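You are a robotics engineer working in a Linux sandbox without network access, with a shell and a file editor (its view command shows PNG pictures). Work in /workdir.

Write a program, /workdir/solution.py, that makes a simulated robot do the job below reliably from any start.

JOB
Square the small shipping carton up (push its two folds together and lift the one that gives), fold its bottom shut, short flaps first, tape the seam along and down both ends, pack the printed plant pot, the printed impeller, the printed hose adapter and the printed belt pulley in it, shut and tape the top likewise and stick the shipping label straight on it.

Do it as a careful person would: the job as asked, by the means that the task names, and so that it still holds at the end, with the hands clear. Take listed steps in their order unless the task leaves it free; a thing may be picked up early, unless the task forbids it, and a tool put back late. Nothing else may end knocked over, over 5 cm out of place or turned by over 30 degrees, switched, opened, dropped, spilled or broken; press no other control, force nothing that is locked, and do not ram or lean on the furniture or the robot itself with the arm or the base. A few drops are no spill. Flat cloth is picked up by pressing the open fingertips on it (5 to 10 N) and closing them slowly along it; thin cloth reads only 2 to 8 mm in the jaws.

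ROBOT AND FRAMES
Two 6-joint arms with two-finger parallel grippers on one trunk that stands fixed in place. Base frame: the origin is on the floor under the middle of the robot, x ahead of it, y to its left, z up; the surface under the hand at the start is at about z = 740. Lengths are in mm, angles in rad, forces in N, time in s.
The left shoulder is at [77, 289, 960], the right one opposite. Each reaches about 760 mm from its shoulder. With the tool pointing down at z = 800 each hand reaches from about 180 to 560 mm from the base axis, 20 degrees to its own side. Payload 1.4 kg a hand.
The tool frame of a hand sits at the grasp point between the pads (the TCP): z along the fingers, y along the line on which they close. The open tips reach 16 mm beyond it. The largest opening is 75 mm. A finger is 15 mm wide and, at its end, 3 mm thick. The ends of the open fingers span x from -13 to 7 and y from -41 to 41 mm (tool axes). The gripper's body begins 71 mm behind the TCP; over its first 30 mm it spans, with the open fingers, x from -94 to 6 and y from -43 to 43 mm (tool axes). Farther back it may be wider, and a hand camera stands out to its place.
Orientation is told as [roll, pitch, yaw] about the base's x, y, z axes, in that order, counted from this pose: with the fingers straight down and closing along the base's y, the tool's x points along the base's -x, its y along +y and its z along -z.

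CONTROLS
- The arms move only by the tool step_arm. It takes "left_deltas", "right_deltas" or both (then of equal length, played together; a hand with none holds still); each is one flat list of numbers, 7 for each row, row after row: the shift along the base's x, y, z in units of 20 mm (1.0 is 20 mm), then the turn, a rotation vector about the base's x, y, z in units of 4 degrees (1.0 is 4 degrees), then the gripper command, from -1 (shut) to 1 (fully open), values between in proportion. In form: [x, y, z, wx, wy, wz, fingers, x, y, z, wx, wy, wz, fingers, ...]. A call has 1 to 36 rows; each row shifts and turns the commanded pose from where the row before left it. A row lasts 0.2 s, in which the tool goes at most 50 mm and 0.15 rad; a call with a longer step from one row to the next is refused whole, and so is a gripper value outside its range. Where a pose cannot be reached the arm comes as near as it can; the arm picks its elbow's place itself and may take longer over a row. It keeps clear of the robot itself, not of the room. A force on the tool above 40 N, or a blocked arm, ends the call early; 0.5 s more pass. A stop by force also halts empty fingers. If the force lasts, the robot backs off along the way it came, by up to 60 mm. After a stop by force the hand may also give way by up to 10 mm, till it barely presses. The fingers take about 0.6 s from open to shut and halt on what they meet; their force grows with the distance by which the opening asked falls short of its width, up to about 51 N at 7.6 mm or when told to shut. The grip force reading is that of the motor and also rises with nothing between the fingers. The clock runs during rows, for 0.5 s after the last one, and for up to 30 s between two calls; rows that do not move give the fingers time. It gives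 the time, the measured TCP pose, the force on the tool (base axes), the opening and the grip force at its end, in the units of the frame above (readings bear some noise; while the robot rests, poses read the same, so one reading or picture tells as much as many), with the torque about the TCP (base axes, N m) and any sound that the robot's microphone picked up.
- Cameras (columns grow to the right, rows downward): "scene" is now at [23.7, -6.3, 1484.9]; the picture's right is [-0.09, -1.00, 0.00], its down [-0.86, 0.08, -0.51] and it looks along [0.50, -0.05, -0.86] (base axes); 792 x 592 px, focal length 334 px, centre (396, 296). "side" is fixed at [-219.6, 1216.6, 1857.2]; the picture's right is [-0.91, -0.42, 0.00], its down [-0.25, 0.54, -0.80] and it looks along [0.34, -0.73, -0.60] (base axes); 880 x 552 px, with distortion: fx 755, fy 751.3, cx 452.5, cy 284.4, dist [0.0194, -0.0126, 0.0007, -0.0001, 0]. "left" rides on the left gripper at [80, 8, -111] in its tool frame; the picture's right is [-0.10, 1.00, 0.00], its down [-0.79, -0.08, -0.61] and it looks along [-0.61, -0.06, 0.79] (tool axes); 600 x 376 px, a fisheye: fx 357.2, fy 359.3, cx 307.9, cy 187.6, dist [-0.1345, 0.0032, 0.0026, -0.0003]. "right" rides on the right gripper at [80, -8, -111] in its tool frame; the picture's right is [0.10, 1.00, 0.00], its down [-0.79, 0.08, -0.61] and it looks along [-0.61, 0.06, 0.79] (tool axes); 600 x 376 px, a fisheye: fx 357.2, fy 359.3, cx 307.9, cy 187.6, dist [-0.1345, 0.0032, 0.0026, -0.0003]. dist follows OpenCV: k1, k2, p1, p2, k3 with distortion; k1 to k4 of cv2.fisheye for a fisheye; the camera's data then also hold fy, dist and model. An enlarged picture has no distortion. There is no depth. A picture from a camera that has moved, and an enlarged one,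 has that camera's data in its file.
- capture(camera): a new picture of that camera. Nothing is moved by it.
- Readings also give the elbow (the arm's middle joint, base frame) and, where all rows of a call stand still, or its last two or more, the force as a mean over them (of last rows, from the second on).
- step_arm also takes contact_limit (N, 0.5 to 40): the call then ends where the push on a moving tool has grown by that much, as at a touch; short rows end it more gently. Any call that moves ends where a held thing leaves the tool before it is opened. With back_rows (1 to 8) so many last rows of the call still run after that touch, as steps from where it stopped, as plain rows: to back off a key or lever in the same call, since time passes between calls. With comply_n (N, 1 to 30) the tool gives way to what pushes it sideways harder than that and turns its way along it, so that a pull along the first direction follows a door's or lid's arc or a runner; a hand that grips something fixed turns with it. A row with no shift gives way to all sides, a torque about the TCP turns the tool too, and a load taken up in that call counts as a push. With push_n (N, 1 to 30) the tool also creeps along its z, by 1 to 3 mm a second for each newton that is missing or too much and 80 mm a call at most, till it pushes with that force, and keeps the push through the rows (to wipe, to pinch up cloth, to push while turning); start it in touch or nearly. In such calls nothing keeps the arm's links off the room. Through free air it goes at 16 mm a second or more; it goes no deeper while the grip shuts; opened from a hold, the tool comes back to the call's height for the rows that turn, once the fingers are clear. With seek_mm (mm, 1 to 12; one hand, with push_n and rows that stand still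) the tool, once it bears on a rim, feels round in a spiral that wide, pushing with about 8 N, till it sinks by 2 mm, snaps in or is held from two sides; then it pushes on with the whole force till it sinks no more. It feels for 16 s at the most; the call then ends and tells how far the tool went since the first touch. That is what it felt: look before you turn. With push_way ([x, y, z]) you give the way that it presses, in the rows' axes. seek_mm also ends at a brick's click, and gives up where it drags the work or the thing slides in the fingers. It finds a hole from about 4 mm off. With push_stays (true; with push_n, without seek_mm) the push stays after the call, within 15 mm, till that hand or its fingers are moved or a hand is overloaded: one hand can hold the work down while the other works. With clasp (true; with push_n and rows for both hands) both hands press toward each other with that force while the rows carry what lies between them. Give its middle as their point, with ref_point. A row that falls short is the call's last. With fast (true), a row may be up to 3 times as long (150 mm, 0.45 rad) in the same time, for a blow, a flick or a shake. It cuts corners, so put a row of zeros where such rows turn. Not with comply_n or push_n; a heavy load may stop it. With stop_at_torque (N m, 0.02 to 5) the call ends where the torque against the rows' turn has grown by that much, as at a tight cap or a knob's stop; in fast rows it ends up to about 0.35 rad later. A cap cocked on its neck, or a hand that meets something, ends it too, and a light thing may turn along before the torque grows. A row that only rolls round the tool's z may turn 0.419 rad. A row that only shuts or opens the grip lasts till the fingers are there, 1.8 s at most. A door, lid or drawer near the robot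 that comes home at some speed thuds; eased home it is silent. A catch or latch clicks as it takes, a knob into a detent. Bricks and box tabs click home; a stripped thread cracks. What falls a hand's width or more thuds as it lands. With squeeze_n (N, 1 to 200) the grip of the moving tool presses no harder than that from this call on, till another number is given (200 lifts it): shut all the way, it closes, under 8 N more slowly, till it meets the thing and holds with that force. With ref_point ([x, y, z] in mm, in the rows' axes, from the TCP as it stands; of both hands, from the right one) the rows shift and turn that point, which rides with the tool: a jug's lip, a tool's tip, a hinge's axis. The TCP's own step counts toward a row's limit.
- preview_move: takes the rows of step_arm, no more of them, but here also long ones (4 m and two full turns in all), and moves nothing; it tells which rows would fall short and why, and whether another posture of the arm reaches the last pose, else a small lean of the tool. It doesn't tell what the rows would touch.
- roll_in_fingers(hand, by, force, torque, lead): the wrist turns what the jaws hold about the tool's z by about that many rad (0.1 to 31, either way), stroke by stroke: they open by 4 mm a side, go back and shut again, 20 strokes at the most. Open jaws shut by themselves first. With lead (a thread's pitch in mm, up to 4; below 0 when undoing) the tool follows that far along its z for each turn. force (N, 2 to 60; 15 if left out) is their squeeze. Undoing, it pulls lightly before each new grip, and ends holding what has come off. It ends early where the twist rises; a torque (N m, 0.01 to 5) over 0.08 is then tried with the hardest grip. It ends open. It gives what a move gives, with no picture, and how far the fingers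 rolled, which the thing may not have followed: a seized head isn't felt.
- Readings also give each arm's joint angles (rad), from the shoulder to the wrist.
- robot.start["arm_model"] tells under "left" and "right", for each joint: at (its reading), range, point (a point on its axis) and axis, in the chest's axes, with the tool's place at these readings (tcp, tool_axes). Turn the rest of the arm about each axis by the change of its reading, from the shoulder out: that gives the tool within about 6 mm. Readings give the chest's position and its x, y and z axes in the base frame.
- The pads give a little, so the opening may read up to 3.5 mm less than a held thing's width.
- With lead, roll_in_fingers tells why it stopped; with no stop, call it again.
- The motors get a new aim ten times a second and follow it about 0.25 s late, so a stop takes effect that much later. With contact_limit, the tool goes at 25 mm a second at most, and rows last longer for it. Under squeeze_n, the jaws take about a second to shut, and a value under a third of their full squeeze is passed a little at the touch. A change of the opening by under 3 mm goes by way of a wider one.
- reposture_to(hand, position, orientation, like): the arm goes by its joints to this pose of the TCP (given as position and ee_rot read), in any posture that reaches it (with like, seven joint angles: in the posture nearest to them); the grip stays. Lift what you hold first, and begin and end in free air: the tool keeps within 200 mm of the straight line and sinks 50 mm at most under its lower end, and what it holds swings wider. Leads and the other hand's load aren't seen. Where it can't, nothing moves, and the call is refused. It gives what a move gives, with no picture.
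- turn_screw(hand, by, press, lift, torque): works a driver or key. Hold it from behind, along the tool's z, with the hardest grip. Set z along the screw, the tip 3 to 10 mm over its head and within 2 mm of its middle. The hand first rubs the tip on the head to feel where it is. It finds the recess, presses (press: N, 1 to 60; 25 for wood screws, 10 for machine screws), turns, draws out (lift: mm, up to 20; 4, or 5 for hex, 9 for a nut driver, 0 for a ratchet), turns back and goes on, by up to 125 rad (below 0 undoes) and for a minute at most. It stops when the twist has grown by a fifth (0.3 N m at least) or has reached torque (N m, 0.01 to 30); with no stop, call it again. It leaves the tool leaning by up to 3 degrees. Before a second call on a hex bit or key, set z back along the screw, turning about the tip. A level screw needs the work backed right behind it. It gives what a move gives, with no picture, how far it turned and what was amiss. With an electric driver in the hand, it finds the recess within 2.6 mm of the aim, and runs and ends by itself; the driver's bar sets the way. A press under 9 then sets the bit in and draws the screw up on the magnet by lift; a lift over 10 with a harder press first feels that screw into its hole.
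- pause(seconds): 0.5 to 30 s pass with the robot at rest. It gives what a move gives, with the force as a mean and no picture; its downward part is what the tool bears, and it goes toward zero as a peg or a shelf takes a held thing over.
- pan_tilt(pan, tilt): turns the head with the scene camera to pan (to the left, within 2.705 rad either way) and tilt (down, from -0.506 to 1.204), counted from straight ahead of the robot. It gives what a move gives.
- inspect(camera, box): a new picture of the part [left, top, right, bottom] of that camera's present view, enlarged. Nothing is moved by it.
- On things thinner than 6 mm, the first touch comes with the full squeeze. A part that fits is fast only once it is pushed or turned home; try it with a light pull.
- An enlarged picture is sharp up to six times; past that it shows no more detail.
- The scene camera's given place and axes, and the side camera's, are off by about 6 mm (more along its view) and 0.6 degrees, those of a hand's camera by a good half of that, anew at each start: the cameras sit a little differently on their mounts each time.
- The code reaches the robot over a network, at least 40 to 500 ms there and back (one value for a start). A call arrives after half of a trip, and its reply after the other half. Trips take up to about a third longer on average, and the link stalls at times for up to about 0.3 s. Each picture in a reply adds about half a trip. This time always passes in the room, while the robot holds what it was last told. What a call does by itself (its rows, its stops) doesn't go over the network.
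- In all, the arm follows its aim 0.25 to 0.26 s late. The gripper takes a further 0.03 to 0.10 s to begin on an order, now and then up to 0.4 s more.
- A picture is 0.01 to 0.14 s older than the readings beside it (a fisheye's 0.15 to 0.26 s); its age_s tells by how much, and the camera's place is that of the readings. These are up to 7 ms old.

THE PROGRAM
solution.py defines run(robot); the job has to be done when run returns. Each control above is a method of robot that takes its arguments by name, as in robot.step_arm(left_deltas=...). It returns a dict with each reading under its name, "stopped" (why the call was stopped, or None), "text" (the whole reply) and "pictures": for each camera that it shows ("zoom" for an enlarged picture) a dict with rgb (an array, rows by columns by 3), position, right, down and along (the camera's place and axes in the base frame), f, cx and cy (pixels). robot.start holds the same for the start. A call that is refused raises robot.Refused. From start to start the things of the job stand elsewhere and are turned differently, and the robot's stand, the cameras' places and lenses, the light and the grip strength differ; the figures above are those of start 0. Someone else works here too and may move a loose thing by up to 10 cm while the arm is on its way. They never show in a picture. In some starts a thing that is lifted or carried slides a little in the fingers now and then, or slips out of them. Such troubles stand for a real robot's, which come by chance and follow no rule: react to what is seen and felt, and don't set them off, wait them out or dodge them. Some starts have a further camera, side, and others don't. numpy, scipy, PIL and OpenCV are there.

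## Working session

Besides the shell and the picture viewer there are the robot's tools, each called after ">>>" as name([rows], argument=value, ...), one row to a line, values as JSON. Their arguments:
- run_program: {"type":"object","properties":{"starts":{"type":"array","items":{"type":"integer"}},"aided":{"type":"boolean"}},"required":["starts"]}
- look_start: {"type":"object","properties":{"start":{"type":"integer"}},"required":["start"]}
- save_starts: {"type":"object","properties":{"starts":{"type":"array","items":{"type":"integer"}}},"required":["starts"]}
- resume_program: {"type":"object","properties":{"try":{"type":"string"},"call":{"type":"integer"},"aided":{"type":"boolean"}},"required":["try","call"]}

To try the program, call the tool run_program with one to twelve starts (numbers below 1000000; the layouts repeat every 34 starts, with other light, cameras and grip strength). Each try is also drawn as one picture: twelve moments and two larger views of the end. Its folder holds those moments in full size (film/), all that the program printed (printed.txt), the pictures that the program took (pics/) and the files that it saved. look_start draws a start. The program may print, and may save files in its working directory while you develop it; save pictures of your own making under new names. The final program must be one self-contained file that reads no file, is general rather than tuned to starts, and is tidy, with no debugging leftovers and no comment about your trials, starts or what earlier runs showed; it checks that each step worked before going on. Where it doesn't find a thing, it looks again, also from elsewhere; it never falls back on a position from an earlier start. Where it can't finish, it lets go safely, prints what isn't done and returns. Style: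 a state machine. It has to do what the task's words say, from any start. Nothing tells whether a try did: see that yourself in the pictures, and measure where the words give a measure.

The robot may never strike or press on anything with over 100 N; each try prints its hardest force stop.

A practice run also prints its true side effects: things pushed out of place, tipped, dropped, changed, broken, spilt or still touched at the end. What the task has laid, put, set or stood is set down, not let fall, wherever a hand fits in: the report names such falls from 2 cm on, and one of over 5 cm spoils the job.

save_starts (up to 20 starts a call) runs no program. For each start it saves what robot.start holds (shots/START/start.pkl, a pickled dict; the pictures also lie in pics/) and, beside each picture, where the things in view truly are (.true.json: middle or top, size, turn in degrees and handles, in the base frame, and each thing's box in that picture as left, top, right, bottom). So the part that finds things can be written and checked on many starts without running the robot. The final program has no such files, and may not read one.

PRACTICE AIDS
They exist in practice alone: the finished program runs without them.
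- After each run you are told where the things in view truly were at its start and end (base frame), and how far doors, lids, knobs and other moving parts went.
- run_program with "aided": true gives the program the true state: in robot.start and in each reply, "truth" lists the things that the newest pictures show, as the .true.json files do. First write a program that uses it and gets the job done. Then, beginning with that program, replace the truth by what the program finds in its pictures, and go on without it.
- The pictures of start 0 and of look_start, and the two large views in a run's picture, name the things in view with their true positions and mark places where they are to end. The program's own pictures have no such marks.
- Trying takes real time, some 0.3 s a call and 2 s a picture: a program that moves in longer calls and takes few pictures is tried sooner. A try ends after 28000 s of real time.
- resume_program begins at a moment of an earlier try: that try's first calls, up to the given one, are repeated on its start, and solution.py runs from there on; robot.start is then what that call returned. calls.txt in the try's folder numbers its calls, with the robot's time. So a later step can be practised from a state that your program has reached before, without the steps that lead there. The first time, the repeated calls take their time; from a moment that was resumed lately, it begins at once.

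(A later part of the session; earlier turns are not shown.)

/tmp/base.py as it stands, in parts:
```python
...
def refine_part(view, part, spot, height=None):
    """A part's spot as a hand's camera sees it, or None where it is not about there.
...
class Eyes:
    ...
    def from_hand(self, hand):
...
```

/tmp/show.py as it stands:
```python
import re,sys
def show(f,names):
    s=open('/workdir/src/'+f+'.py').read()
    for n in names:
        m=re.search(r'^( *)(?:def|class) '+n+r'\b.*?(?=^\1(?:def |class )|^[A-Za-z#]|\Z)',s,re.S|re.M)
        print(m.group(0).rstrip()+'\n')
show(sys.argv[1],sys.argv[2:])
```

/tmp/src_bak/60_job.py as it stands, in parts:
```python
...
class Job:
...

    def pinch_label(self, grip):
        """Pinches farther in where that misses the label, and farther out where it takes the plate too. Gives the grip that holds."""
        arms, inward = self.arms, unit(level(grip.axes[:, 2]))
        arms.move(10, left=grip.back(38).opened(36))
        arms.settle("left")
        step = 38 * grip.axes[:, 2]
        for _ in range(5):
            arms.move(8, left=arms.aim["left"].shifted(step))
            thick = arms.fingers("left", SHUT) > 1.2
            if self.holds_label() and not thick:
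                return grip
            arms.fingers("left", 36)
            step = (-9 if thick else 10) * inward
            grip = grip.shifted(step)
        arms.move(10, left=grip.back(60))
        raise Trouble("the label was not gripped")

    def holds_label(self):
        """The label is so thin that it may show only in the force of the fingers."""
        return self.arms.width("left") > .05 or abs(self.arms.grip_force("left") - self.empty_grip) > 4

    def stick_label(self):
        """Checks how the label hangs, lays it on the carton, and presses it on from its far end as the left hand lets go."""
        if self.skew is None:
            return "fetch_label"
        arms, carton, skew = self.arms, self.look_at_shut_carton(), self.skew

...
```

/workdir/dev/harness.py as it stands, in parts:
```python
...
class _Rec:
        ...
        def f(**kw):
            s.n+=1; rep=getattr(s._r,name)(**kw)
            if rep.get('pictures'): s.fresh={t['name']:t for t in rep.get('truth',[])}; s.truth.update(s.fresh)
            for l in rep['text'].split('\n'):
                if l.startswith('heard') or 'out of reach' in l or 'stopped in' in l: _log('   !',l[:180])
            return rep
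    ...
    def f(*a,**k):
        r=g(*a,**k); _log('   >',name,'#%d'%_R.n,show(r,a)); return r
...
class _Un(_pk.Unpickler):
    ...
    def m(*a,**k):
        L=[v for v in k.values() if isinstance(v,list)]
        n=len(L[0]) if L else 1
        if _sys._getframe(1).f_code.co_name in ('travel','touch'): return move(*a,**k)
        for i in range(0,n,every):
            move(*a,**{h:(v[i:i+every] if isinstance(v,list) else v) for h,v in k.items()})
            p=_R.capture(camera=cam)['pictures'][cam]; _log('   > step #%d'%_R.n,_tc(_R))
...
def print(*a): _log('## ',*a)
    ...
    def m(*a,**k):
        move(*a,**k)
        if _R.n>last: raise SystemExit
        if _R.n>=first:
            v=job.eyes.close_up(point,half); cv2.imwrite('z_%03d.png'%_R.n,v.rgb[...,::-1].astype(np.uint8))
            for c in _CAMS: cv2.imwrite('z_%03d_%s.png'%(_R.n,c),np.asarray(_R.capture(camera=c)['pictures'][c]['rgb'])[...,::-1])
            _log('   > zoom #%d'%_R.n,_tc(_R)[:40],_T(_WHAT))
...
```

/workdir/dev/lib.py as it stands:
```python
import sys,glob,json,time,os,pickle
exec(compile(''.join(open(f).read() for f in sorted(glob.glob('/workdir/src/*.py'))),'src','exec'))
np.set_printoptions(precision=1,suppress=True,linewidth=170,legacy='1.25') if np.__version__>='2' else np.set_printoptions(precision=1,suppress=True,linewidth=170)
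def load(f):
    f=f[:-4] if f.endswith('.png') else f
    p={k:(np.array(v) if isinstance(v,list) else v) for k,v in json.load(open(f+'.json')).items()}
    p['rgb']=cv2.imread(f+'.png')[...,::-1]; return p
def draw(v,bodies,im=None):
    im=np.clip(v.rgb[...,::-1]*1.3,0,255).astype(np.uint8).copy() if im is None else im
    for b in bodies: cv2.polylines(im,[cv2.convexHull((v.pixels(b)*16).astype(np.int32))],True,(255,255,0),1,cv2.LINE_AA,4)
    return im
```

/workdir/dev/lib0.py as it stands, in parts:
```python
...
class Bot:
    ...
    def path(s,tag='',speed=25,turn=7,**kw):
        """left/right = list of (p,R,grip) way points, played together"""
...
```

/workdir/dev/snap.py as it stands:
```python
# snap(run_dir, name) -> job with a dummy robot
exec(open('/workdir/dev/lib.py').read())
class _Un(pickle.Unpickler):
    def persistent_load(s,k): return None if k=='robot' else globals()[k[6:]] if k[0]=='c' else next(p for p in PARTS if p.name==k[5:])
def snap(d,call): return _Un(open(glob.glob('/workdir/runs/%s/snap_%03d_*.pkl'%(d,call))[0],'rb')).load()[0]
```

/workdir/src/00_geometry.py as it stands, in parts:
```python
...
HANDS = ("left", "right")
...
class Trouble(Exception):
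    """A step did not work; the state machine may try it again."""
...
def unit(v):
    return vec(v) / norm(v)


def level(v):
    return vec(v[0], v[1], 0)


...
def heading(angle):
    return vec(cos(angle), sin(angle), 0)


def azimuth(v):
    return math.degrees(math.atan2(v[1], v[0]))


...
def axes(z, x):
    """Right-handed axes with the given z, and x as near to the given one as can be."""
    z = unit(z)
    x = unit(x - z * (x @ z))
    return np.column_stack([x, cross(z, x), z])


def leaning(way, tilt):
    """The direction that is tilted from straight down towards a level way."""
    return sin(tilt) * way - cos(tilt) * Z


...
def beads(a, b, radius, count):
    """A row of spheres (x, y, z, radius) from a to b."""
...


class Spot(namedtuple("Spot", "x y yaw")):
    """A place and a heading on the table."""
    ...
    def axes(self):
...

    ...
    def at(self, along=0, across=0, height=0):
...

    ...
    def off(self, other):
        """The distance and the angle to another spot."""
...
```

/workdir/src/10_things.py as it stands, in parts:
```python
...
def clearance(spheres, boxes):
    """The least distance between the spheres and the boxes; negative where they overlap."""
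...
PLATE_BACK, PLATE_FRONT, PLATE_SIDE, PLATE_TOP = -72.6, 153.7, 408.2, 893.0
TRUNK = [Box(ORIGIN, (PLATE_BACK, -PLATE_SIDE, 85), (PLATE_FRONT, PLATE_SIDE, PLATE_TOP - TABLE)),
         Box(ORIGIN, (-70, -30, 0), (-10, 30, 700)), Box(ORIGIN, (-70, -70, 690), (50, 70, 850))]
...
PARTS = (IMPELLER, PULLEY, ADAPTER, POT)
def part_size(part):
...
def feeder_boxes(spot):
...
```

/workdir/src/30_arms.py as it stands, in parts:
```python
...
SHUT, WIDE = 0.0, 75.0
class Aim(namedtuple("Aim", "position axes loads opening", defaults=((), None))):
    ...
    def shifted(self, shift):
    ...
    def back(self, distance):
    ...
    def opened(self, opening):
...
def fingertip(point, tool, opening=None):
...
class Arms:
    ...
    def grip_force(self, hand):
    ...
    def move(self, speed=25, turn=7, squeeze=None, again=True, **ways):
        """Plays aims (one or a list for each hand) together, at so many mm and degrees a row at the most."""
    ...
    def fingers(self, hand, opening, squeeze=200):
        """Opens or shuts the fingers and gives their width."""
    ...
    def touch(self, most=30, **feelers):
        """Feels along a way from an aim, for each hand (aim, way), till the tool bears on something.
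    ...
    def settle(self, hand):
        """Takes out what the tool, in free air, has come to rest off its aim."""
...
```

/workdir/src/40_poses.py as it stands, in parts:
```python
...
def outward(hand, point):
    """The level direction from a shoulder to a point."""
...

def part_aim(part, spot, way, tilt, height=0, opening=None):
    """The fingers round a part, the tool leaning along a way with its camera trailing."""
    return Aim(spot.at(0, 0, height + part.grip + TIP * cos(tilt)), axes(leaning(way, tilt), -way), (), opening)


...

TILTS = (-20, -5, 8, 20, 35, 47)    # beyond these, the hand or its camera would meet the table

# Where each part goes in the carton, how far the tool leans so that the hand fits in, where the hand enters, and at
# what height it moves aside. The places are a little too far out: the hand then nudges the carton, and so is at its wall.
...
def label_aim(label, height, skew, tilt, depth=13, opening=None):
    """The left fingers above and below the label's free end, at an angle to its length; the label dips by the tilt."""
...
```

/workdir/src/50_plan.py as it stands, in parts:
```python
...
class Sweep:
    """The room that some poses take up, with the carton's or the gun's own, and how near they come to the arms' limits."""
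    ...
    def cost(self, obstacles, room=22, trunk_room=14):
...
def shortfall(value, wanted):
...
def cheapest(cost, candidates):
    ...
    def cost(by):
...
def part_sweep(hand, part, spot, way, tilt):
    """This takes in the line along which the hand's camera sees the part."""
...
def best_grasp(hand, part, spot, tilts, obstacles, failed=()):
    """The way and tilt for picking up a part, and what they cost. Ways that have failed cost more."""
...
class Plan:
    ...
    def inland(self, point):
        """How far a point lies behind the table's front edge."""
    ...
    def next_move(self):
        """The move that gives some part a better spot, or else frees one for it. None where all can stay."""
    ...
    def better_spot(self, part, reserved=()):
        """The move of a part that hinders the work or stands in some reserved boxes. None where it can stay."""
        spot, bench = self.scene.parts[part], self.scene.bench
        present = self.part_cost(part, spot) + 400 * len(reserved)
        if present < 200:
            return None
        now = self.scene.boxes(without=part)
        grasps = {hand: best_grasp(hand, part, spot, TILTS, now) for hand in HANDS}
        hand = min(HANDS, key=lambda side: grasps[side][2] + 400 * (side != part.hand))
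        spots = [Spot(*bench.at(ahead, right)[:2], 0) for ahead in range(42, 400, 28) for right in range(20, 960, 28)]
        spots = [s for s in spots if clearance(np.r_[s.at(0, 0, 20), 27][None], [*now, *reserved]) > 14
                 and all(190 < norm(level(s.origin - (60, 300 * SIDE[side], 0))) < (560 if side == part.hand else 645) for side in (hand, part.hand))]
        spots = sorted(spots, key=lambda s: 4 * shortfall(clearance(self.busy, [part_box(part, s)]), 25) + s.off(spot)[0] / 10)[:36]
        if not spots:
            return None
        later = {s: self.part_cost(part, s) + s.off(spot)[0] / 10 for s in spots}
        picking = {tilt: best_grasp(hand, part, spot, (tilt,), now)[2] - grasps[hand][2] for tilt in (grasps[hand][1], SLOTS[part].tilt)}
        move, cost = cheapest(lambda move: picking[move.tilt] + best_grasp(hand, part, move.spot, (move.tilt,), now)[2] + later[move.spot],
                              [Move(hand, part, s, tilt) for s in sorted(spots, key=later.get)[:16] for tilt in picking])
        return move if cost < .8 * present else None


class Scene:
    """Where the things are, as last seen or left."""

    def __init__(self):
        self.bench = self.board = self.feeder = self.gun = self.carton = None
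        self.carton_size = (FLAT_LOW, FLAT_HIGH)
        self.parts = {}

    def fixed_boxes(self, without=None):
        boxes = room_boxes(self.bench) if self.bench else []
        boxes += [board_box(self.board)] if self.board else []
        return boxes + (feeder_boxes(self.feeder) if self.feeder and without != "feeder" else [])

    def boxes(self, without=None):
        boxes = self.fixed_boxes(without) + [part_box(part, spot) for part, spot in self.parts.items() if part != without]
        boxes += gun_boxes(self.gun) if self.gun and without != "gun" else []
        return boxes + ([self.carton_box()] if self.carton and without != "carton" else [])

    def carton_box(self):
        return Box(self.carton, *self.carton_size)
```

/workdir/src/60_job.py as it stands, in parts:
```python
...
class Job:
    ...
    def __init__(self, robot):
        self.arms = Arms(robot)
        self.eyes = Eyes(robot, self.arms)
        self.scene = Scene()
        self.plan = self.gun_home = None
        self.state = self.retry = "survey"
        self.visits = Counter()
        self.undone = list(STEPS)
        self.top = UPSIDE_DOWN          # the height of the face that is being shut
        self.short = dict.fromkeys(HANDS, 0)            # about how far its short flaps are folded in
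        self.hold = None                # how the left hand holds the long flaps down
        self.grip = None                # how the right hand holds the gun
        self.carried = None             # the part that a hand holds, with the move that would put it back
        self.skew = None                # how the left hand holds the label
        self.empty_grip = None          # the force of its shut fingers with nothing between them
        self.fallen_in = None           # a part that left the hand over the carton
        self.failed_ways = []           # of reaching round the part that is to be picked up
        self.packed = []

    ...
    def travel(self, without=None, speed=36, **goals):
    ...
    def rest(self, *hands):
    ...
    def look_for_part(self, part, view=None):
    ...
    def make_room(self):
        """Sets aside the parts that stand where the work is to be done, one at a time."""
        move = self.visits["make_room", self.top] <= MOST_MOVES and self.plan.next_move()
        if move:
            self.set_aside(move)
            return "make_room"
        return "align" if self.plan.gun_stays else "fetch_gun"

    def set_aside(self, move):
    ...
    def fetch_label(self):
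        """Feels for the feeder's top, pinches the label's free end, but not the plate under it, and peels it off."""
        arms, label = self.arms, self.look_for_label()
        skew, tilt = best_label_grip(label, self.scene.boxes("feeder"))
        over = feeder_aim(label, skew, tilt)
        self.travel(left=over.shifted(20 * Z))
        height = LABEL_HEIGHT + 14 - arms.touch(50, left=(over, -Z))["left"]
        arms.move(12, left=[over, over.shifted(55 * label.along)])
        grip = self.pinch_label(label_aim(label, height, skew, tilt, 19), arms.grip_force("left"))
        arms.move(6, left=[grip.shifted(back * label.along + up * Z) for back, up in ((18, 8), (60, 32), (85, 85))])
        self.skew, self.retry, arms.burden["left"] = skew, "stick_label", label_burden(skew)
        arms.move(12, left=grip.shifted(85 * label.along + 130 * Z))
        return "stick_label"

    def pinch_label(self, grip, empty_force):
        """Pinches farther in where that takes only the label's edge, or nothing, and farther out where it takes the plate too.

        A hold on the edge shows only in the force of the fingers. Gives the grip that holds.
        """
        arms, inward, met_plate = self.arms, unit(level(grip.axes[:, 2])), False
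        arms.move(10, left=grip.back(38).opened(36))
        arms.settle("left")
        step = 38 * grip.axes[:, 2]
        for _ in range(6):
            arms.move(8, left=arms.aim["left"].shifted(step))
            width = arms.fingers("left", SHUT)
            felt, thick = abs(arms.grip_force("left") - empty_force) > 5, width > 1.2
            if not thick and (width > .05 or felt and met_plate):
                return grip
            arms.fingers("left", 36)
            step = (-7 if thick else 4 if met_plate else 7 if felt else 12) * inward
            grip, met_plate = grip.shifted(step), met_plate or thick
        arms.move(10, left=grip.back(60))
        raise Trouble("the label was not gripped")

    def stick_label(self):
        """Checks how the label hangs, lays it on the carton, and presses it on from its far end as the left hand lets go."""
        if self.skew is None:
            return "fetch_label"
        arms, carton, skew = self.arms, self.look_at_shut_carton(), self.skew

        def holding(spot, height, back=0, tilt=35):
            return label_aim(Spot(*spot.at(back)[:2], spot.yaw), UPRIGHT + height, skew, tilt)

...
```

```bash
cd /workdir; cat > /tmp/e.py <<'E'
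import sys; sys.path.insert(0,'/workdir/dev'); from ed import *
sub('60_job','        self.empty_grip = None          # the force of its shut fingers with nothing between them\n','        self.empty_force = None         # of its shut fingers with nothing between them\n')
sub('60_job','''        grip = self.pinch_label(label_aim(label, height, skew, tilt, 19), arms.grip_force("left"))
''','''        self.empty_force = arms.grip_force("left")
        grip = self.pinch_label(label_aim(label, height, skew, tilt, 19))
''')
s=open('/workdir/src/60_job.py').read()
a=s.index('    def pinch_label(self, grip, empty_force):'); b=s.index('    def stick_label(self):')
s=s[:a]+'''    def pinch_label(self, grip):
        """Pinches farther in where that misses the label or takes only its edge, and farther out where it takes the plate too.

        Gives the grip that holds.
        """
        arms, inward, met_plate = self.arms, unit(level(grip.axes[:, 2])), False
        arms.move(10, left=grip.back(38).opened(36))
        arms.settle("left")
        step = 38 * grip.axes[:, 2]
        for _ in range(6):
            arms.move(8, left=arms.aim["left"].shifted(step))
            width = arms.fingers("left", SHUT)
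            thick, felt = width > 1.2, self.holds_label()
            if felt and not thick and (width > .05 or met_plate):
                return grip
            arms.fingers("left", 36)
            step = (-7 if thick else 4 if met_plate else 7 if felt else 12) * inward
            grip, met_plate = grip.shifted(step), met_plate or thick
        arms.move(10, left=grip.back(60))
        raise Trouble("the label was not gripped")

    def holds_label(self):
        """The label is so thin that a hold on its edge shows only in the force of the fingers."""
        return self.arms.width("left") > .05 or abs(self.arms.grip_force("left") - self.empty_force) > 6

'''+s[b:]
open('/workdir/src/60_job.py','w').write(s)
E
python3 /tmp/e.py; cat > /tmp/g.py <<'E'
exec(open('/workdir/dev/snap.py').read())
j=snap('128_start35',8); sc=j.scene
part=[p for p in PARTS if p.name=='impeller'][0]; spot=sc.parts[part]; print(spot, sc.feeder, PLATE_FRONT,PLATE_TOP,PLATE_SIDE)
obs=sc.boxes(part)
for hand,tilts in (('left',(35,47)),('right',(20,35,47,55))):
  nat=azimuth(outward(hand,spot.origin)); print(hand,'natural',nat, best_grasp(hand,part,spot,TILTS,obs))
  for tilt in tilts:
    row=[]
    for turn in range(-120,121,15):
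        sw=part_sweep(hand,part,spot,heading(nat+turn),tilt)
        row.append('%d:r%d c%d t%d'%(turn,sw.reach,clearance(sw.spheres,obs),clearance(sw.spheres,TRUNK)))
    print(tilt,' | '.join(row))
for dx,dy in ((0,40),(0,60),(0,80),(0,-50),(0,-70),(0,-90),(10,-80),(10,70)):
    s=Spot(spot.x+dx,spot.y+dy,0); w,t,c=best_grasp('left',part,s,TILTS,obs); print(dx,dy,round(azimuth(w)),t,round(c),round(clearance(np.r_[s.at(0,0,20),27][None],obs)), round(j.plan.inland(s.origin)))
E
python3 /tmp/g.py; grep -n "^TRUNK" -A4 src/*.py
```

```text
Spot(x=262.26033770619, y=302.6127124793273, yaw=0) Spot(x=387.9098336732741, y=301.8558650316214, yaw=-161.134445810924) 153.7 893.0 408.2
left natural 0.7400811959748484 (array([-0.5,  0.9,  0. ]), -5, 640.0509211782097)
35 -120:r-70 c-12 t35 | -105:r-24 c-16 t37 | -90:r28 c-19 t42 | -75:r76 c-19 t44 | -60:r53 c-11 t20 | -45:r31 c-2 t-6 | -30:r13 c4 t-27 | -15:r1 c15 t-39 | 0:r-1 c20 t-42 | 15:r1 c12 t-38 | 30:r13 c1 t-25 | 45:r31 c-10 t-4 | 60:r53 c-19 t22 | 75:r76 c-19 t44 | 90:r28 c-19 t41 | 105:r-24 c-12 t36 | 120:r-70 c-12 t35
47 -120:r-105 c-34 t45 | -105:r-67 c-21 t41 | -90:r-19 c-21 t42 | -75:r40 c-11 t42 | -60:r53 c-4 t18 | -45:r17 c4 t-11 | -30:r-12 c13 t-33 | -15:r-31 c22 t-39 | 0:r-37 c30 t-39 | 15:r-31 c20 t-39 | 30:r-12 c11 t-31 | 45:r17 c0 t-9 | 60:r53 c-10 t19 | 75:r40 c-19 t42 | 90:r-19 c-21 t41 | 105:r-67 c-18 t42 | 120:r-105 c-19 t45
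right natural 71.44623824577374 (array([0.6, 0.8, 0. ]), 47, 2172.628515442184)
20 -120:r-130 c-4 t-27 | -105:r-121 c11 t-29 | -90:r-110 c11 t-28 | -75:r-99 c0 t-27 | -60:r-89 c-11 t-28 | -45:r-80 c-8 t-28 | -30:r-74 c0 t-21 | -15:r-70 c-1 t2 | 0:r-68 c-1 t26 | 15:r-70 c0 t22 | 30:r-74 c7 t9 | 45:r-80 c18 t0 | 60:r-89 c5 t-6 | 75:r-99 c-7 t-9 | 90:r-110 c-1 t-6 | 105:r-121 c-7 t0 | 120:r-130 c-8 t-8
35 -120:r-165 c-13 t-39 | -105:r-142 c-12 t-48 | -90:r-115 c5 t-51 | -75:r-86 c-8 t-55 | -60:r-59 c6 t-52 | -45:r-36 c14 t-39 | -30:r-19 c0 t-16 | -15:r-8 c-15 t12 | 0:r-5 c-19 t37 | 15:r-8 c-19 t32 | 30:r-19 c-19 t33 | 45:r-36 c-8 t24 | 60:r-59 c5 t16 | 75:r-86 c-4 t9 | 90:r-115 c-23 t5 | 105:r-142 c-23 t6 | 120:r-165 c-23 t-7
47 -120:r-193 c-8 t-22 | -105:r-161 c-10 t-27 | -90:r-122 c0 t-29 | -75:r-78 c-9 t-28 | -60:r-36 c22 t-34 | -45:r-2 c15 t-36 | -30:r22 c4 t-16 | -15:r37 c-7 t10 | 0:r42 c-16 t37 | 15:r37 c-21 t42 | 30:r22 c-21 t41 | 45:r-2 c-18 t36 | 60:r-36 c-9 t30 | 75:r-78 c-7 t25 | 90:r-122 c-27 t15 | 105:r-161 c-27 t11 | 120:r-193 c-27 t-6
55 -120:r-212 c-2 t-36 | -105:r-176 c-5 t-39 | -90:r-130 c-2 t-42 | -75:r-74 c-8 t-42 | -60:r-21 c29 t-36 | -45:r19 c13 t-23 | -30:r47 c4 t-16 | -15:r65 c-2 t1 | 0:r70 c-11 t24 | 15:r65 c-21 t41 | 30:r47 c-23 t44 | 45:r19 c-21 t43 | 60:r-21 c-21 t24 | 75:r-74 c-21 t28 | 90:r-130 c-20 t20 | 105:r-176 c-18 t13 | 120:r-212 c-15 t-6
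0 40 -63 47 50 24 64
0 60 -43 35 82 28 64
0 80 82 20 40 24 64
0 -50 -103 -20 93 23 64
0 -70 -93 -5 62 4 64
0 -90 -68 -5 73 -14 64
10 -80 70 35 87 -5 74
10 70 94 20 53 23 74
src/10_things.py:32:TRUNK = [Box(ORIGIN, (PLATE_BACK, -PLATE_SIDE, 85), (PLATE_FRONT, PLATE_SIDE, PLATE_TOP - TABLE)),
src/10_things.py-33-         Box(ORIGIN, (-70, -30, 0), (-10, 30, 700)), Box(ORIGIN, (-70, -70, 690), (50, 70, 850))]
src/10_things.py-34-
src/10_things.py-35-# A part is a stack of drums (radius, bottom, top); it is gripped with the fingertips at grip height.
src/10_things.py-36-Part = namedtuple("Part", "name colour hand drums grip")
```

```bash
cd /workdir; ./mk none >/dev/null; python3 /tmp/show.py 10_things part_size part_box; sed -n '/^PARTS/,/^$/p' src/10_things.py; python3 /tmp/show.py 40_poses fingertip; cat > /tmp/g.py <<'E'
exec(open('/workdir/dev/snap.py').read())
import time
j=snap('128_start35',8); sc=j.scene
part=[p for p in PARTS if p.name=='impeller'][0]; spot=sc.parts[part]
obs=sc.boxes(part); hand='left'; r=part_size(part)[0]
res=[]; t0=time.time()
for a in range(-180,180,10):
    push=heading(a); goal=Spot(*(spot.origin+50*push)[:2],0)
    room=clearance(beads(spot.at(0,0,15),goal.at(0,0,15),r,4),obs)
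    if room<8 or j.plan.inland(goal.origin)<42: continue
    later=best_grasp(hand,part,goal,TILTS,obs)[2]
    for turn in (0,180,90,-90,45,-45,135,-135):
      for tilt in TILTS:
        way=heading(a+turn); op=26 if turn%180==0 else SHUT
        aims=[fingertip(spot.at(0,0,10)+d*push,axes(leaning(way,tilt),-way),op) for d in (-r-22,-r+25,50-r)]
        sw=Sweep([(hand,x) for x in aims])
        res.append((round(sw.cost(obs,16,30)+10*shortfall(clearance(sw.spheres,obs),4)+later),a,turn,tilt,round(later),round(sw.reach),round(clearance(sw.spheres,obs)),round(clearance(sw.spheres,TRUNK))))
for x in sorted(res)[:14]: print(x)
print()
for x in [x for x in sorted(res) if x[2]%180==0][:8]: print(x)
print(time.time()-t0)
E
python3 /tmp/g.py
```

```text
def part_size(part):
    return max(d[0] for d in part.drums), part.drums[-1][2]

def part_box(part, spot):
    radius, height = part_size(part)
    return Box(spot, (-radius, -radius, 0), (radius, radius, height))

PARTS = (IMPELLER, PULLEY, ADAPTER, POT)

(53, 110, -45, 47, 26, 32, 18, 26)
(106, 110, -45, 35, 26, 47, 11, 22)
(108, -110, 45, 47, 29, 27, 16, 26)
(114, 110, 135, -5, 26, 45, 22, 21)
(117, -110, -135, -5, 29, 51, 17, 21)
(146, -110, 45, 35, 29, 49, 8, 22)
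(226, 80, 180, -20, 90, 85, 4, 35)
(298, 90, 180, -20, 62, 100, 2, 62)
(305, -110, 45, 20, 29, 62, 2, 28)
(359, 110, 135, -20, 26, 50, 25, 12)
(362, -110, -135, -20, 29, 52, 23, 12)
(362, 100, -45, 47, 20, 25, 23, 14)
(374, 90, 0, 8, 62, 70, 1, 62)
(375, -90, 0, -20, 93, 90, 1, 62)

(226, 80, 180, -20, 90, 85, 4, 35)
(298, 90, 180, -20, 62, 100, 2, 62)
(374, 90, 0, 8, 62, 70, 1, 62)
(375, -90, 0, -20, 93, 90, 1, 62)
(394, 100, 0, -20, 20, 81, 0, 42)
(432, 100, 180, -20, 20, 113, 0, 66)
(457, 100, 180, -5, 20, 92, 0, 62)
(459, 90, 180, 8, 62, 84, 0, 62)
1.0757756233215332Traceback (most recent call last):
  File "/tmp/show.py", line 7, in <module>
    show(sys.argv[1],sys.argv[2:])
    ~~~~^^^^^^^^^^^^^^^^^^^^^^^^^^
  File "/tmp/show.py", line 6, in show
    print(m.group(0).rstrip()+'\n')
          ^^^^^^^
AttributeError: 'NoneType' object has no attribute 'group'
```

```bash
cd /workdir; cat > /tmp/g.py <<'E'
exec(open('/workdir/dev/snap.py').read())
j=snap('128_start35',8); sc=j.scene
part=[p for p in PARTS if p.name=='impeller'][0]; spot=sc.parts[part]; print(part)
obs=sc.boxes(part); fb=feeder_boxes(sc.feeder); rest=sc.boxes(part)
sc.feeder=None; rest=sc.boxes(part)
res=[]
for hand in HANDS:
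 for a in range(-180,180,5):
  for tilt in (-30,-20,-12,-5,8,20,28,35,41,47,52):
    aim=part_aim(part,spot,heading(a),tilt,opening=65)
    sw=Sweep([(hand,aim),(hand,aim.back(40))]); sw2=Sweep([(hand,aim),(hand,aim.shifted(35*Z)),(hand,aim.shifted(70*Z))])
    v=(sw.reach,clearance(sw.spheres,fb[1:]),clearance(sw.spheres,fb[:1]),clearance(sw.spheres,rest),clearance(sw.spheres,TRUNK),clearance(sw2.spheres,fb[1:]),clearance(sw2.spheres,TRUNK))
    res.append((round(min(v[0]-5,v[1],v[2]+3,v[3]+3,v[4]-10)),hand,a,tilt,*map(round,v)))
for x in sorted(res)[::-1][:24]: print(x)
E
python3 /tmp/g.py
```

```text
Part(name='impeller', colour='red', hand='left', drums=((27, 0, 4), (25, 4, 20), (8, 20, 26)), grip=3)
(8, 'left', 110, -30, 85, 19, 8, 16, 18, -5, 18)
(7, 'left', 105, -30, 96, 15, 4, 8, 25, -6, 25)
(6, 'left', 105, -20, 84, 8, 3, 9, 22, -5, 26)
(6, 'left', -110, -30, 82, 8, 25, 3, 18, 0, 18)
(5, 'left', 110, -12, 72, 5, 5, 18, 19, -3, 22)
(5, 'left', 110, -20, 75, 11, 5, 16, 15, -4, 20)
(4, 'left', 100, -20, 92, 4, 1, 3, 30, -5, 33)
(4, 'left', 100, -30, 107, 11, 1, 1, 32, -5, 32)
(4, 'left', -60, 52, 33, 4, 4, 42, 15, -5, 20)
(4, 'left', -105, -30, 93, 4, 24, 3, 25, -1, 25)
(3, 'left', 120, -5, 52, 7, 7, 35, 13, 4, 15)
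(3, 'left', 115, -5, 67, 3, 6, 29, 17, 1, 19)
(3, 'left', 115, -12, 65, 9, 6, 25, 13, 0, 16)
(3, 'left', -55, 47, 43, 3, 4, 49, 18, -3, 9)
(3, 'left', -110, -20, 73, 3, 26, 20, 15, 2, 20)
(2, 'left', 105, -12, 78, 2, 3, 13, 25, -5, 27)
(2, 'left', -115, -12, 63, 2, 27, 33, 13, 2, 16)
(2, 'left', -120, -5, 47, 2, 27, 43, 13, 2, 15)
(1, 'left', -100, -30, 103, 1, 23, 3, 32, -2, 32)
(0, 'left', 115, -30, 74, 22, 12, 25, 10, -3, 13)
(0, 'left', 110, -5, 72, 0, 4, 24, 22, -2, 23)
(0, 'left', 95, -20, 101, 0, 0, 1, 38, -5, 40)
(0, 'left', 95, -30, 117, 8, -2, -3, 41, -5, 39)
(0, 'left', 90, -30, 127, 4, -3, -3, 50, -5, 47)
```

```bash
cd /workdir; nproc; python3 /tmp/show.py 40_poses fingertip 2>/dev/null || grep -n -A4 "def fingertip" src/*.py; python3 /tmp/show.py 20_vision refine_part; python3 /tmp/show.py 60_job look_for_part; cat > /tmp/g.py <<'E'
exec(open('/workdir/dev/snap.py').read())
from multiprocessing import Pool
fs=[f for r in (119,122,123,128) for f in sorted(glob.glob('/workdir/runs/%d_start*/snap_*_make_room.pkl'%r))]
def one(f):
    try:
        j=_Un(open(f,'rb')).load()[0]; m=j.plan.next_move()
        if not m: return None
        c=best_grasp(m.hand,m.part,j.scene.parts[m.part],(m.tilt,),j.scene.boxes(m.part))[2]
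        return (round(c),f.split('/')[3],int(f.split('/')[3].split('start')[1])%34,f.split('/')[4][5:8],m.hand,m.part.name,m.tilt)
    except Exception as e: return None
with Pool(8) as p: R=[r for r in p.map(one,fs) if r]
print(len(R))
for r in sorted(R)[::-1][:26]: print(r)
E
time timeout 200 python3 /tmp/g.py
```

```text
2
src/30_arms.py:40:def fingertip(point, tool, opening=None):
src/30_arms.py-41-    return Aim(point - TIP * tool[:, 2], tool, (), opening)
src/30_arms.py-42-
src/30_arms.py-43-
src/30_arms.py-44-# What a hand carries, in the tool's frame: spheres round it, its weight and where that acts.
def refine_part(view, part, spot, height=None):
    """A part's spot as a hand's camera sees it, or None where it is not about there.

    How far off it is follows from its size, which tells less at a low angle, from the table's height, which may have
    been felt, and from where it was seen before.
    """
    patches = cv2.connectedComponents(view.colour(part.colour).astype(np.uint8))[1]
    match = part_match(view, part, ~np.isin(patches, (0, *patches[0])), "vivid")            # a patch at the upper edge may be the floor
    values = match.best([(spot.x + x, spot.y + y, z) for x in range(-30, 31, 15) for y in range(-30, 31, 15) for z in (-8, 8, 24)], (6, 6, 6))
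    if match.quality(values) < .85 or match.spill(values) > .15:
        return None
    ray = values + (TABLE + part_size(part)[1] / 2) * Z - view.position
    expected, doubts = (vec(spot.x, spot.y, 0), vec(25, 25, 9)) if height is None else (vec(spot.x, spot.y, height), vec(7, 7, 4))
    stretch = ray / doubts ** 2 @ (expected - values) / (ray / doubts ** 2 @ ray + (unit(ray)[2] / .02) ** 2)
    return Spot(*(values + stretch * ray)[:2], 0)

    def look_for_part(self, part, view=None):
        def finder(view):
            return find_part(self.without_gun(view), part, self.scene.bench)

        self.scene.parts[part] = view and finder(view) or self.search(part.name, finder)

96
(913, '128_start35', 1, '047', 'left', 'impeller', -5)
(787, '123_start47', 13, '008', 'left', 'impeller', 47)
(749, '122_start35', 1, '015', 'left', 'impeller', -5)
(745, '122_start35', 1, '034', 'left', 'impeller', -5)
(703, '128_start69', 1, '008', 'left', 'impeller', -5)
(688, '128_start69', 1, '101', 'left', 'impeller', -5)
(685, '128_start69', 1, '089', 'left', 'impeller', -5)
(685, '128_start69', 1, '059', 'left', 'impeller', -5)
(685, '128_start69', 1, '047', 'left', 'impeller', -5)
(685, '128_start69', 1, '035', 'left', 'impeller', -5)
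(685, '128_start69', 1, '020', 'left', 'impeller', -5)
(681, '128_start69', 1, '074', 'left', 'impeller', -5)
(675, '123_start35', 1, '059', 'left', 'impeller', -5)
(675, '123_start35', 1, '008', 'left', 'impeller', -5)
(674, '123_start35', 1, '046', 'left', 'impeller', -5)
(674, '123_start35', 1, '033', 'left', 'impeller', -5)
(661, '122_start35', 1, '046', 'left', 'impeller', -5)
(640, '128_start35', 1, '008', 'left', 'impeller', -5)
(626, '122_start35', 1, '027', 'left', 'impeller', -20)
(626, '122_start35', 1, '008', 'left', 'impeller', -20)
(612, '128_start35', 1, '020', 'left', 'impeller', -20)
(573, '122_start51', 17, '008', 'left', 'impeller', 47)
(510, '123_start35', 1, '021', 'left', 'impeller', -5)
(486, '123_start47', 13, '019', 'right', 'impeller', 47)
(486, '122_start47', 13, '008', 'right', 'impeller', 47)
(339, '119_start3', 3, '029', 'left', 'impeller', 40)
real	0m48.607s
user	1m30.777s
sys	0m0.244s
```

```bash
cd /workdir; cat > /tmp/e.py <<'E'
import sys; sys.path.insert(0,'/workdir/dev'); from ed import *
sub('40_poses','def part_aim(part, spot, way, tilt, height=0, opening=None):','''def shove_aims(part, spot, push, turn, tilt):
    """The shut fingertips a little behind a part, and where they are once they have pushed it on."""
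    way = heading(push + turn)
    behind = fingertip(spot.at(0, 0, 10) - part_size(part)[0] * heading(push), axes(leaning(way, tilt), -way), SHUT)
    return [behind.shifted(along * heading(push)) for along in (-22, SHOVE)]


def part_aim(part, spot, way, tilt, height=0, opening=None):''')
sub('40_poses','would meet the table\n','would meet the table\nSHOVE = 55                          # how far a part that is hemmed in is pushed\n')
sub('50_plan','''        return move if cost < .8 * present else None
''','''        return move if cost < .8 * present else None

    def shove_before(self, move):
        """The push, turn and tilt that free a part round which the open fingers would hardly fit. None where none is needed."""
        hand, part, _, tilt = move
        spot, obstacles = self.scene.parts[part], self.scene.boxes(part)
        way, _, present = best_grasp(hand, part, spot, (tilt,), obstacles)
        if clearance(part_sweep(hand, part, spot, way, tilt).spheres, obstacles) > 8:
            return None
        goals = {push: Spot(*(spot.origin + SHOVE * heading(push))[:2], 0) for push in range(-180, 180, 10)}
        later = {push: best_grasp(hand, part, goal, TILTS, obstacles)[2] for push, goal in goals.items() if self.inland(goal.origin) > 42
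                 and clearance(beads(spot.at(0, 0, 15), goal.at(0, 0, 15), part_size(part)[0], 4), obstacles) > 8}

        def cost(shove):
            start, end = shove_aims(part, spot, *shove)
            poses = [(hand, aim.shifted(up * Z)) for aim in (start, start.shifted((end.tip - start.tip) / 2), end) for up in (0, 60)]
            return Sweep(poses).cost(obstacles, 22, 30) + later[shove[0]]

        shoves = [(push, turn, tilt) for push in later for turn in range(-90, 91, 15) for tilt in TILTS if tilt > 0]
        shove, least = cheapest(cost, shoves) if shoves else (None, 0)
        return shove if least < present / 2 else None
''')
sub('60_job','''        if move:
            self.set_aside(move)
            return "make_room"
        return "align" if self.plan.gun_stays else "fetch_gun"
''','''        if not move:
            return "align" if self.plan.gun_stays else "fetch_gun"
        shove = self.plan.shove_before(move)
        if shove:
            self.shove(move.hand, move.part, shove)
        else:
            self.set_aside(move)
        return "make_room"

    def shove(self, hand, part, shove):
        """Pushes a part along the table with the shut fingertips."""
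        arms, spot = self.arms, self.scene.parts[part]
        self.travel(**{hand: shove_aims(part, spot, *shove)[0].shifted(60 * Z)})
        del self.scene.parts[part]
        seen = refine_part(self.eyes.from_hand(hand), part, spot)
        if not seen or seen.off(spot)[0] > 25:
            raise Trouble(f"the {part.name} was not under the hand")
        start, end = (aim.shifted(16 * Z) for aim in shove_aims(part, seen, *shove))
        arms.move(12, **{hand: [start.shifted(30 * Z), start]})
        down = (arms.touch(55, **{hand: (start, -Z)})[hand] - 8) * -Z
        back = end.shifted(down - 15 * heading(shove[0]))
        arms.move(6, **{hand: [start.shifted(down), end.shifted(down), back, back.shifted(60 * Z)]})
        self.rest(hand)
        self.look_for_part(part)
''')
E
python3 /tmp/e.py; ./mk none > /dev/null; cat > /tmp/g.py <<'E'
exec(open('/workdir/dev/snap.py').read())
import time
for d,c in (('128_start35',8),('128_start69',8),('128_start35',47),('123_start47',8),('123_start47',19),('122_start47',8),('122_start51',8),('119_start3',29)):
    j=snap(d,c); m=j.plan.next_move(); sc=j.scene; spot=sc.parts[m.part]; obs=sc.boxes(m.part)
    way,_,cost=best_grasp(m.hand,m.part,spot,(m.tilt,),obs); sw=part_sweep(m.hand,m.part,spot,way,m.tilt)
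    t=time.time(); s=j.plan.shove_before(m); t=time.time()-t
    print(d,c,m.hand,np.round(spot),round(cost),'r%d c%d t%d'%(sw.reach,clearance(sw.spheres,obs),clearance(sw.spheres,TRUNK)),s,round(t,1))
    if s:
        sw=Sweep([(m.hand,a.shifted(u*Z)) for a in shove_aims(m.part,spot,*s) for u in (0,60)]); print('   r%d c%d t%d'%(sw.reach,clearance(sw.spheres,obs),clearance(sw.spheres,TRUNK)))
E
cat dev/lib.py | head -8; python3 /tmp/g.py; sed -n 8,32p runs/123_start47/log.txt | cut -c1-140; sed -n 8,22p runs/122_start51/log.txt | cut -c1-140
```

```text
import sys,glob,json,time,os,pickle
exec(compile(''.join(open(f).read() for f in sorted(glob.glob('/workdir/src/*.py'))),'src','exec'))
np.set_printoptions(precision=1,suppress=True,linewidth=170,legacy='1.25') if np.__version__>='2' else np.set_printoptions(precision=1,suppress=True,linewidth=170)
def load(f):
    f=f[:-4] if f.endswith('.png') else f
    p={k:(np.array(v) if isinstance(v,list) else v) for k,v in json.load(open(f+'.json')).items()}
    p['rgb']=cv2.imread(f+'.png')[...,::-1]; return p
def draw(v,bodies,im=None):
128_start35 8 left [262. 303.   0.] 640 r49 c2 t9 (100, -30, 35) 1.3
   r53 c16 t33
128_start69 8 left [260. 305.   0.] 703 r50 c5 t6 (100, -30, 35) 1.4
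   r52 c19 t31
128_start35 47 left [268. 298.   0.] 913 r47 c-2 t16 (110, -45, 47) 1.7
   r32 c13 t19
123_start47 8 left [632. -30.   0.] 787 r17 c0 t44 None 2.5
123_start47 19 right [637. -34.   0.] 486 r42 c0 t51 None 2.8
122_start47 8 right [634. -34.   0.] 486 r45 c0 t51 None 2.9
122_start51 8 left [660.  44.   0.] 573 r25 c0 t47 None 1.7
119_start3 29 left [565. 270.   0.] 339 r138 c0 t67 None 0.0
== make_room call 8
#9 39s reach_roun:249 tra |l 643,-35,812 e0,2,3 F-15,10,1 w65.1
   > refine_part #11 impeller 653,-55,0 from 632,-30,0 | 641,-32,753 y-125.0 t0
##  make_room: the left hand cannot reach [653. -55. 820.]
== recover call 11
#13 45s draw_back:120 dra |l 635,-31,862 e-2,1,-4 F3,0,-2 w65.1
#14 50s let_go:101 tra |l 395,300,1220 e1,0,0 F2,-1,2 w65.1
   > resync left 1,0,0 -> 1,-1,0 time_s: 51.0 left_position: [379.4, 299.3, 1224.1] left_ee_r
#16 52s let_go:101 tra |r 395,-300,1220 e1,0,0 F0,-1,1 w0.0
   > resync right 1,0,0 -> 0,0,0 time_s: 52.8 left_position: [379.4, 299.3, 1224.2] left_ee_r
#18 53s let_go:107 tra |l 395,300,1220 e1,0,0 F-2,-1,-4 w65.1 |r 394,-300,1220 e0,0,0 F1,0,2 w0.0
== make_room call 19
#20 59s reach_roun:249 tra |r 648,-30,814 e0,-2,5 F5,3,1 w65.1
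   > refine_part #22 impeller 651,-28,0 from 637,-34,0 | 641,-32,753 y-125.0 t0
#23 62s reach_roun:262 rea |r 658,-25,773 e2,0,7 F1,0,1 w65.1
#24 63s reach_roun:263 tou |r 658,-25,761 e2,-1,5 F2,1,2 w65.1
#25 64s reach_roun:263 tou |r 657,-25,754 e1,0,4 F0,0,2 w65.1
#26 65s reach_roun:263 tou |r 657,-24,748 e1,0,4 F6,3,0 w65.1
#27 66s reach_roun:263 tou |r 659,-24,747 e3,1,9 F2,1,3 w65.1
#28 67s reach_roun:264 rea |r 658,-24,748 e2,1,-2 F3,2,-2 w65.1
   > refine_part #30 impeller 648,-26,0 from 651,-28,0 | 641,-32,753 y-125.0 t0
#31 69s reach_roun:272 rea |r 660,-21,751 e0,0,3 F-4,-2,1 w65.1
#32 70s reach_roun:273 set |r 660,-21,748 e1,-1,3 F-11,-6,1 w65.1
#33 71s pick:289 fin |r 661,-20,749 e2,0,4 F13,6,0 w51.4
#34 73s pick:290 pic |r 657,-23,807 e-2,-3,-11 F-4,-3,-2 w51.4
== make_room call 8
#9 30s reach_roun:247 tra |l 670,40,810 e-1,0,1 F-6,2,0 w75.0
   > refine_part #11 impeller 672,35,0 from 660,44,0 | 660,44,753 y-171.0 t0
#12 33s reach_roun:260 rea |l 679,33,770 e0,-1,4 F7,-1,0 w75.0
#13 34s reach_roun:261 tou |l 680,34,761 e1,0,5 F2,-1,1 w75.0
#14 35s reach_roun:261 tou |l 680,34,755 e1,0,5 F-10,5,3 w75.0
#15 36s reach_roun:261 tou |l 681,34,752 e2,0,8 F-6,2,2 w75.0
#16 37s reach_roun:262 rea |l 681,33,754 e2,-1,-1 F17,-6,-4 w75.0
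   > refine_part #18 impeller 669,34,0 from 672,35,0 | 660,44,753 y-171.0 t0
#19 39s reach_roun:270 rea |l 682,31,758 e2,1,5 F-7,4,2 w75.0
#20 40s reach_roun:271 set |l 680,29,754 e1,1,4 F-14,8,3 w75.0
#21 43s pick:286 fin |l 680,28,753 e1,0,3 F13,-6,0 w46.2
#22 46s pick:287 pic |l 680,28,824 e0,-2,0 F15,-6,-1 w46.2
#23 52s stand_part:236 tra |l 520,338,805 e0,2,2 F3,0,0 w46.2
#24 54s set_down:297 set |l 519,338,762 e-1,2,1 F-6,-2,2 w46.2
```

```bash
cd /workdir; ./mk fetch_gun
```

```text
16:40:44
```

>>> run_program(starts=[35,69], aided=true)

```text
start 35: the program ran to its end; ended at 124 s after 68 calls; force stops 0; side effects: none; picture: runs/129_start35/film.png
truly, at the start (base frame, mm): small shipping carton middle [350.0, 69.0, 742.0], turned -3.0 degrees; printed plant pot middle [328.0, 434.0, 764.0], turned -4.0 degrees; small shipping carton inside top [347.0, 25.0, 818.0], turned -3.0 degrees; printed impeller middle [262.0, 307.0, 753.0], turned 165.0 degrees; printed hose adapter middle [394.0, -203.0, 759.0], turned -132.0 degrees; printed belt pulley middle [313.0, -378.0, 751.0], turned 34.0 degrees; shipping label middle [364.0, 294.0, 815.0], turned -72.0 degrees; label feeder middle [388.0, 302.0, 777.0], turned -72.0 degrees; small shipping carton left bottom flap middle [309.0, -13.0, 748.0], turned to 0.0 degrees (shut 90.0, open 0.0); small shipping carton front bottom flap middle [344.0, -19.0, 742.0], turned to 0.0 degrees (shut 90.0, open 0.0); small shipping carton left top flap middle [319.0, 156.0, 748.0], turned to 0.0 degrees (shut 90.0, open 0.0); small shipping carton front top flap middle [355.0, 158.0, 742.0], turned to 0.0 degrees (shut 90.0, open 0.0); small shipping carton left wall middle [314.0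, 71.0, 748.0], turned to 2.0 degrees (shut 90.0, open 0.0); small shipping carton back top flap middle [504.0, 149.0, 751.0], turned to 0.0 degrees (shut 90.0, open 0.0); small shipping carton back bottom flap middle [494.0, -28.0, 751.0], turned to 0.0 degrees (shut 90.0, open 0.0); small shipping carton back wall middle [499.0, 60.0, 751.0], turned to 178.0 degrees (shut 90.0, open 0.0)
truly, at the end (base frame, mm): small shipping carton middle [350.0, 69.0, 742.0], turned -3.0 degrees; printed plant pot middle [328.0, 434.0, 764.0], turned -4.0 degrees; small shipping carton inside top [347.0, 25.0, 818.0], turned -3.0 degrees; printed impeller middle [240.0, 257.0, 753.0], turned 166.0 degrees; printed hose adapter middle [491.0, -476.0, 759.0], turned -155.0 degrees; printed belt pulley middle [408.0, -448.0, 751.0], turned 30.0 degrees; shipping label middle [364.0, 294.0, 815.0], turned -72.0 degrees; label feeder middle [388.0, 302.0, 777.0], turned -72.0 degrees
truly, parts that move: small shipping carton left bottom flap turns from 90 (shut) to 0 (open) degrees: 0 at the start, 0 to 0 on the way, 0 at the end; small shipping carton front bottom flap turns from 90 (shut) to 0 (open) degrees: 0 at the start, 0 to 0 on the way, 0 at the end; small shipping carton left top flap turns from 90 (shut) to 0 (open) degrees: 0 at the start, 0 to 0 on the way, 0 at the end; small shipping carton front top flap turns from 90 (shut) to 0 (open) degrees: 0 at the start, 0 to 0 on the way, 0 at the end; small shipping carton left wall turns from 90 (shut) to 0 (open) degrees: 2 at the start, 2 to 2 on the way, 2 at the end; small shipping carton back top flap turns from 90 (shut) to 0 (open) degrees: 0 at the start, 0 to 0 on the way, 0 at the end; small shipping carton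 back bottom flap turns from 90 (shut) to 0 (open) degrees: 0 at the start, 0 to 0 on the way, 0 at the end; small shipping carton back wall turns from 90 (shut) to 0 (open) degrees: 178 at the start, 178 to 178 on the way, 178 at the end

start 69: the program ran to its end; ended at 137 s after 66 calls; force stops 0; side effects: none; picture: runs/129_start69/film.png
truly, at the start (base frame, mm): small shipping carton middle [350.0, 69.0, 742.0], turned -3.0 degrees; printed plant pot middle [328.0, 434.0, 764.0], turned -4.0 degrees; small shipping carton inside top [347.0, 25.0, 818.0], turned -3.0 degrees; printed impeller middle [262.0, 307.0, 753.0], turned 165.0 degrees; printed hose adapter middle [394.0, -203.0, 759.0], turned -132.0 degrees; printed belt pulley middle [313.0, -378.0, 751.0], turned 34.0 degrees; shipping label middle [364.0, 294.0, 815.0], turned -72.0 degrees; small shipping carton left bottom flap middle [309.0, -13.0, 748.0], turned to 0.0 degrees (shut 90.0, open 0.0); small shipping carton front bottom flap middle [344.0, -19.0, 742.0], turned to 0.0 degrees (shut 90.0, open 0.0); label feeder middle [388.0, 302.0, 777.0], turned -72.0 degrees; small shipping carton left wall middle [314.0, 71.0, 748.0], turned to 2.0 degrees (shut 90.0, open 0.0); small shipping carton left top flap middle [319.0, 156.0, 748.0], turned to 0.0 degrees (shut 90.0, open 0.0); small shipping carton front top flap middle [355.0, 158.0, 742.0], turned to 0.0 degrees (shut 90.0, open 0.0); small shipping carton back bottom flap middle [494.0, -28.0, 751.0], turned to 0.0 degrees (shut 90.0, open 0.0); small shipping carton back wall middle [499.0, 60.0, 751.0], turned to 178.0 degrees (shut 90.0, open 0.0); small shipping carton back top flap middle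 [504.0, 149.0, 751.0], turned to 0.0 degrees (shut 90.0, open 0.0)
truly, at the end (base frame, mm): small shipping carton middle [350.0, 69.0, 742.0], turned -3.0 degrees; printed plant pot middle [328.0, 434.0, 764.0], turned -4.0 degrees; small shipping carton inside top [347.0, 25.0, 818.0], turned -3.0 degrees; printed impeller middle [261.0, 359.0, 753.0], turned 159.0 degrees; printed hose adapter middle [494.0, -475.0, 759.0], turned -156.0 degrees; printed belt pulley middle [407.0, -447.0, 751.0], turned 29.0 degrees; shipping label middle [364.0, 294.0, 815.0], turned -72.0 degrees; label feeder middle [388.0, 302.0, 777.0], turned -72.0 degrees
truly, parts that move: small shipping carton left bottom flap turns from 90 (shut) to 0 (open) degrees: 0 at the start, 0 to 0 on the way, 0 at the end; small shipping carton front bottom flap turns from 90 (shut) to 0 (open) degrees: 0 at the start, 0 to 0 on the way, 0 at the end; small shipping carton left wall turns from 90 (shut) to 0 (open) degrees: 2 at the start, 2 to 2 on the way, 2 at the end; small shipping carton left top flap turns from 90 (shut) to 0 (open) degrees: 0 at the start, 0 to 0 on the way, 0 at the end; small shipping carton front top flap turns from 90 (shut) to 0 (open) degrees: 0 at the start, 0 to 0 on the way, 0 at the end; small shipping carton back bottom flap turns from 90 (shut) to 0 (open) degrees: 0 at the start, 0 to 0 on the way, 0 at the end; small shipping carton back wall turns from 90 (shut) to 0 (open) degrees: 178 at the start, 178 to 178 on the way, 178 at the end; small shipping carton back top flap turns from 90 (shut) to 0 (open) degrees: 0 at the start, 0 to 0 on the way, 0 at the end
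```

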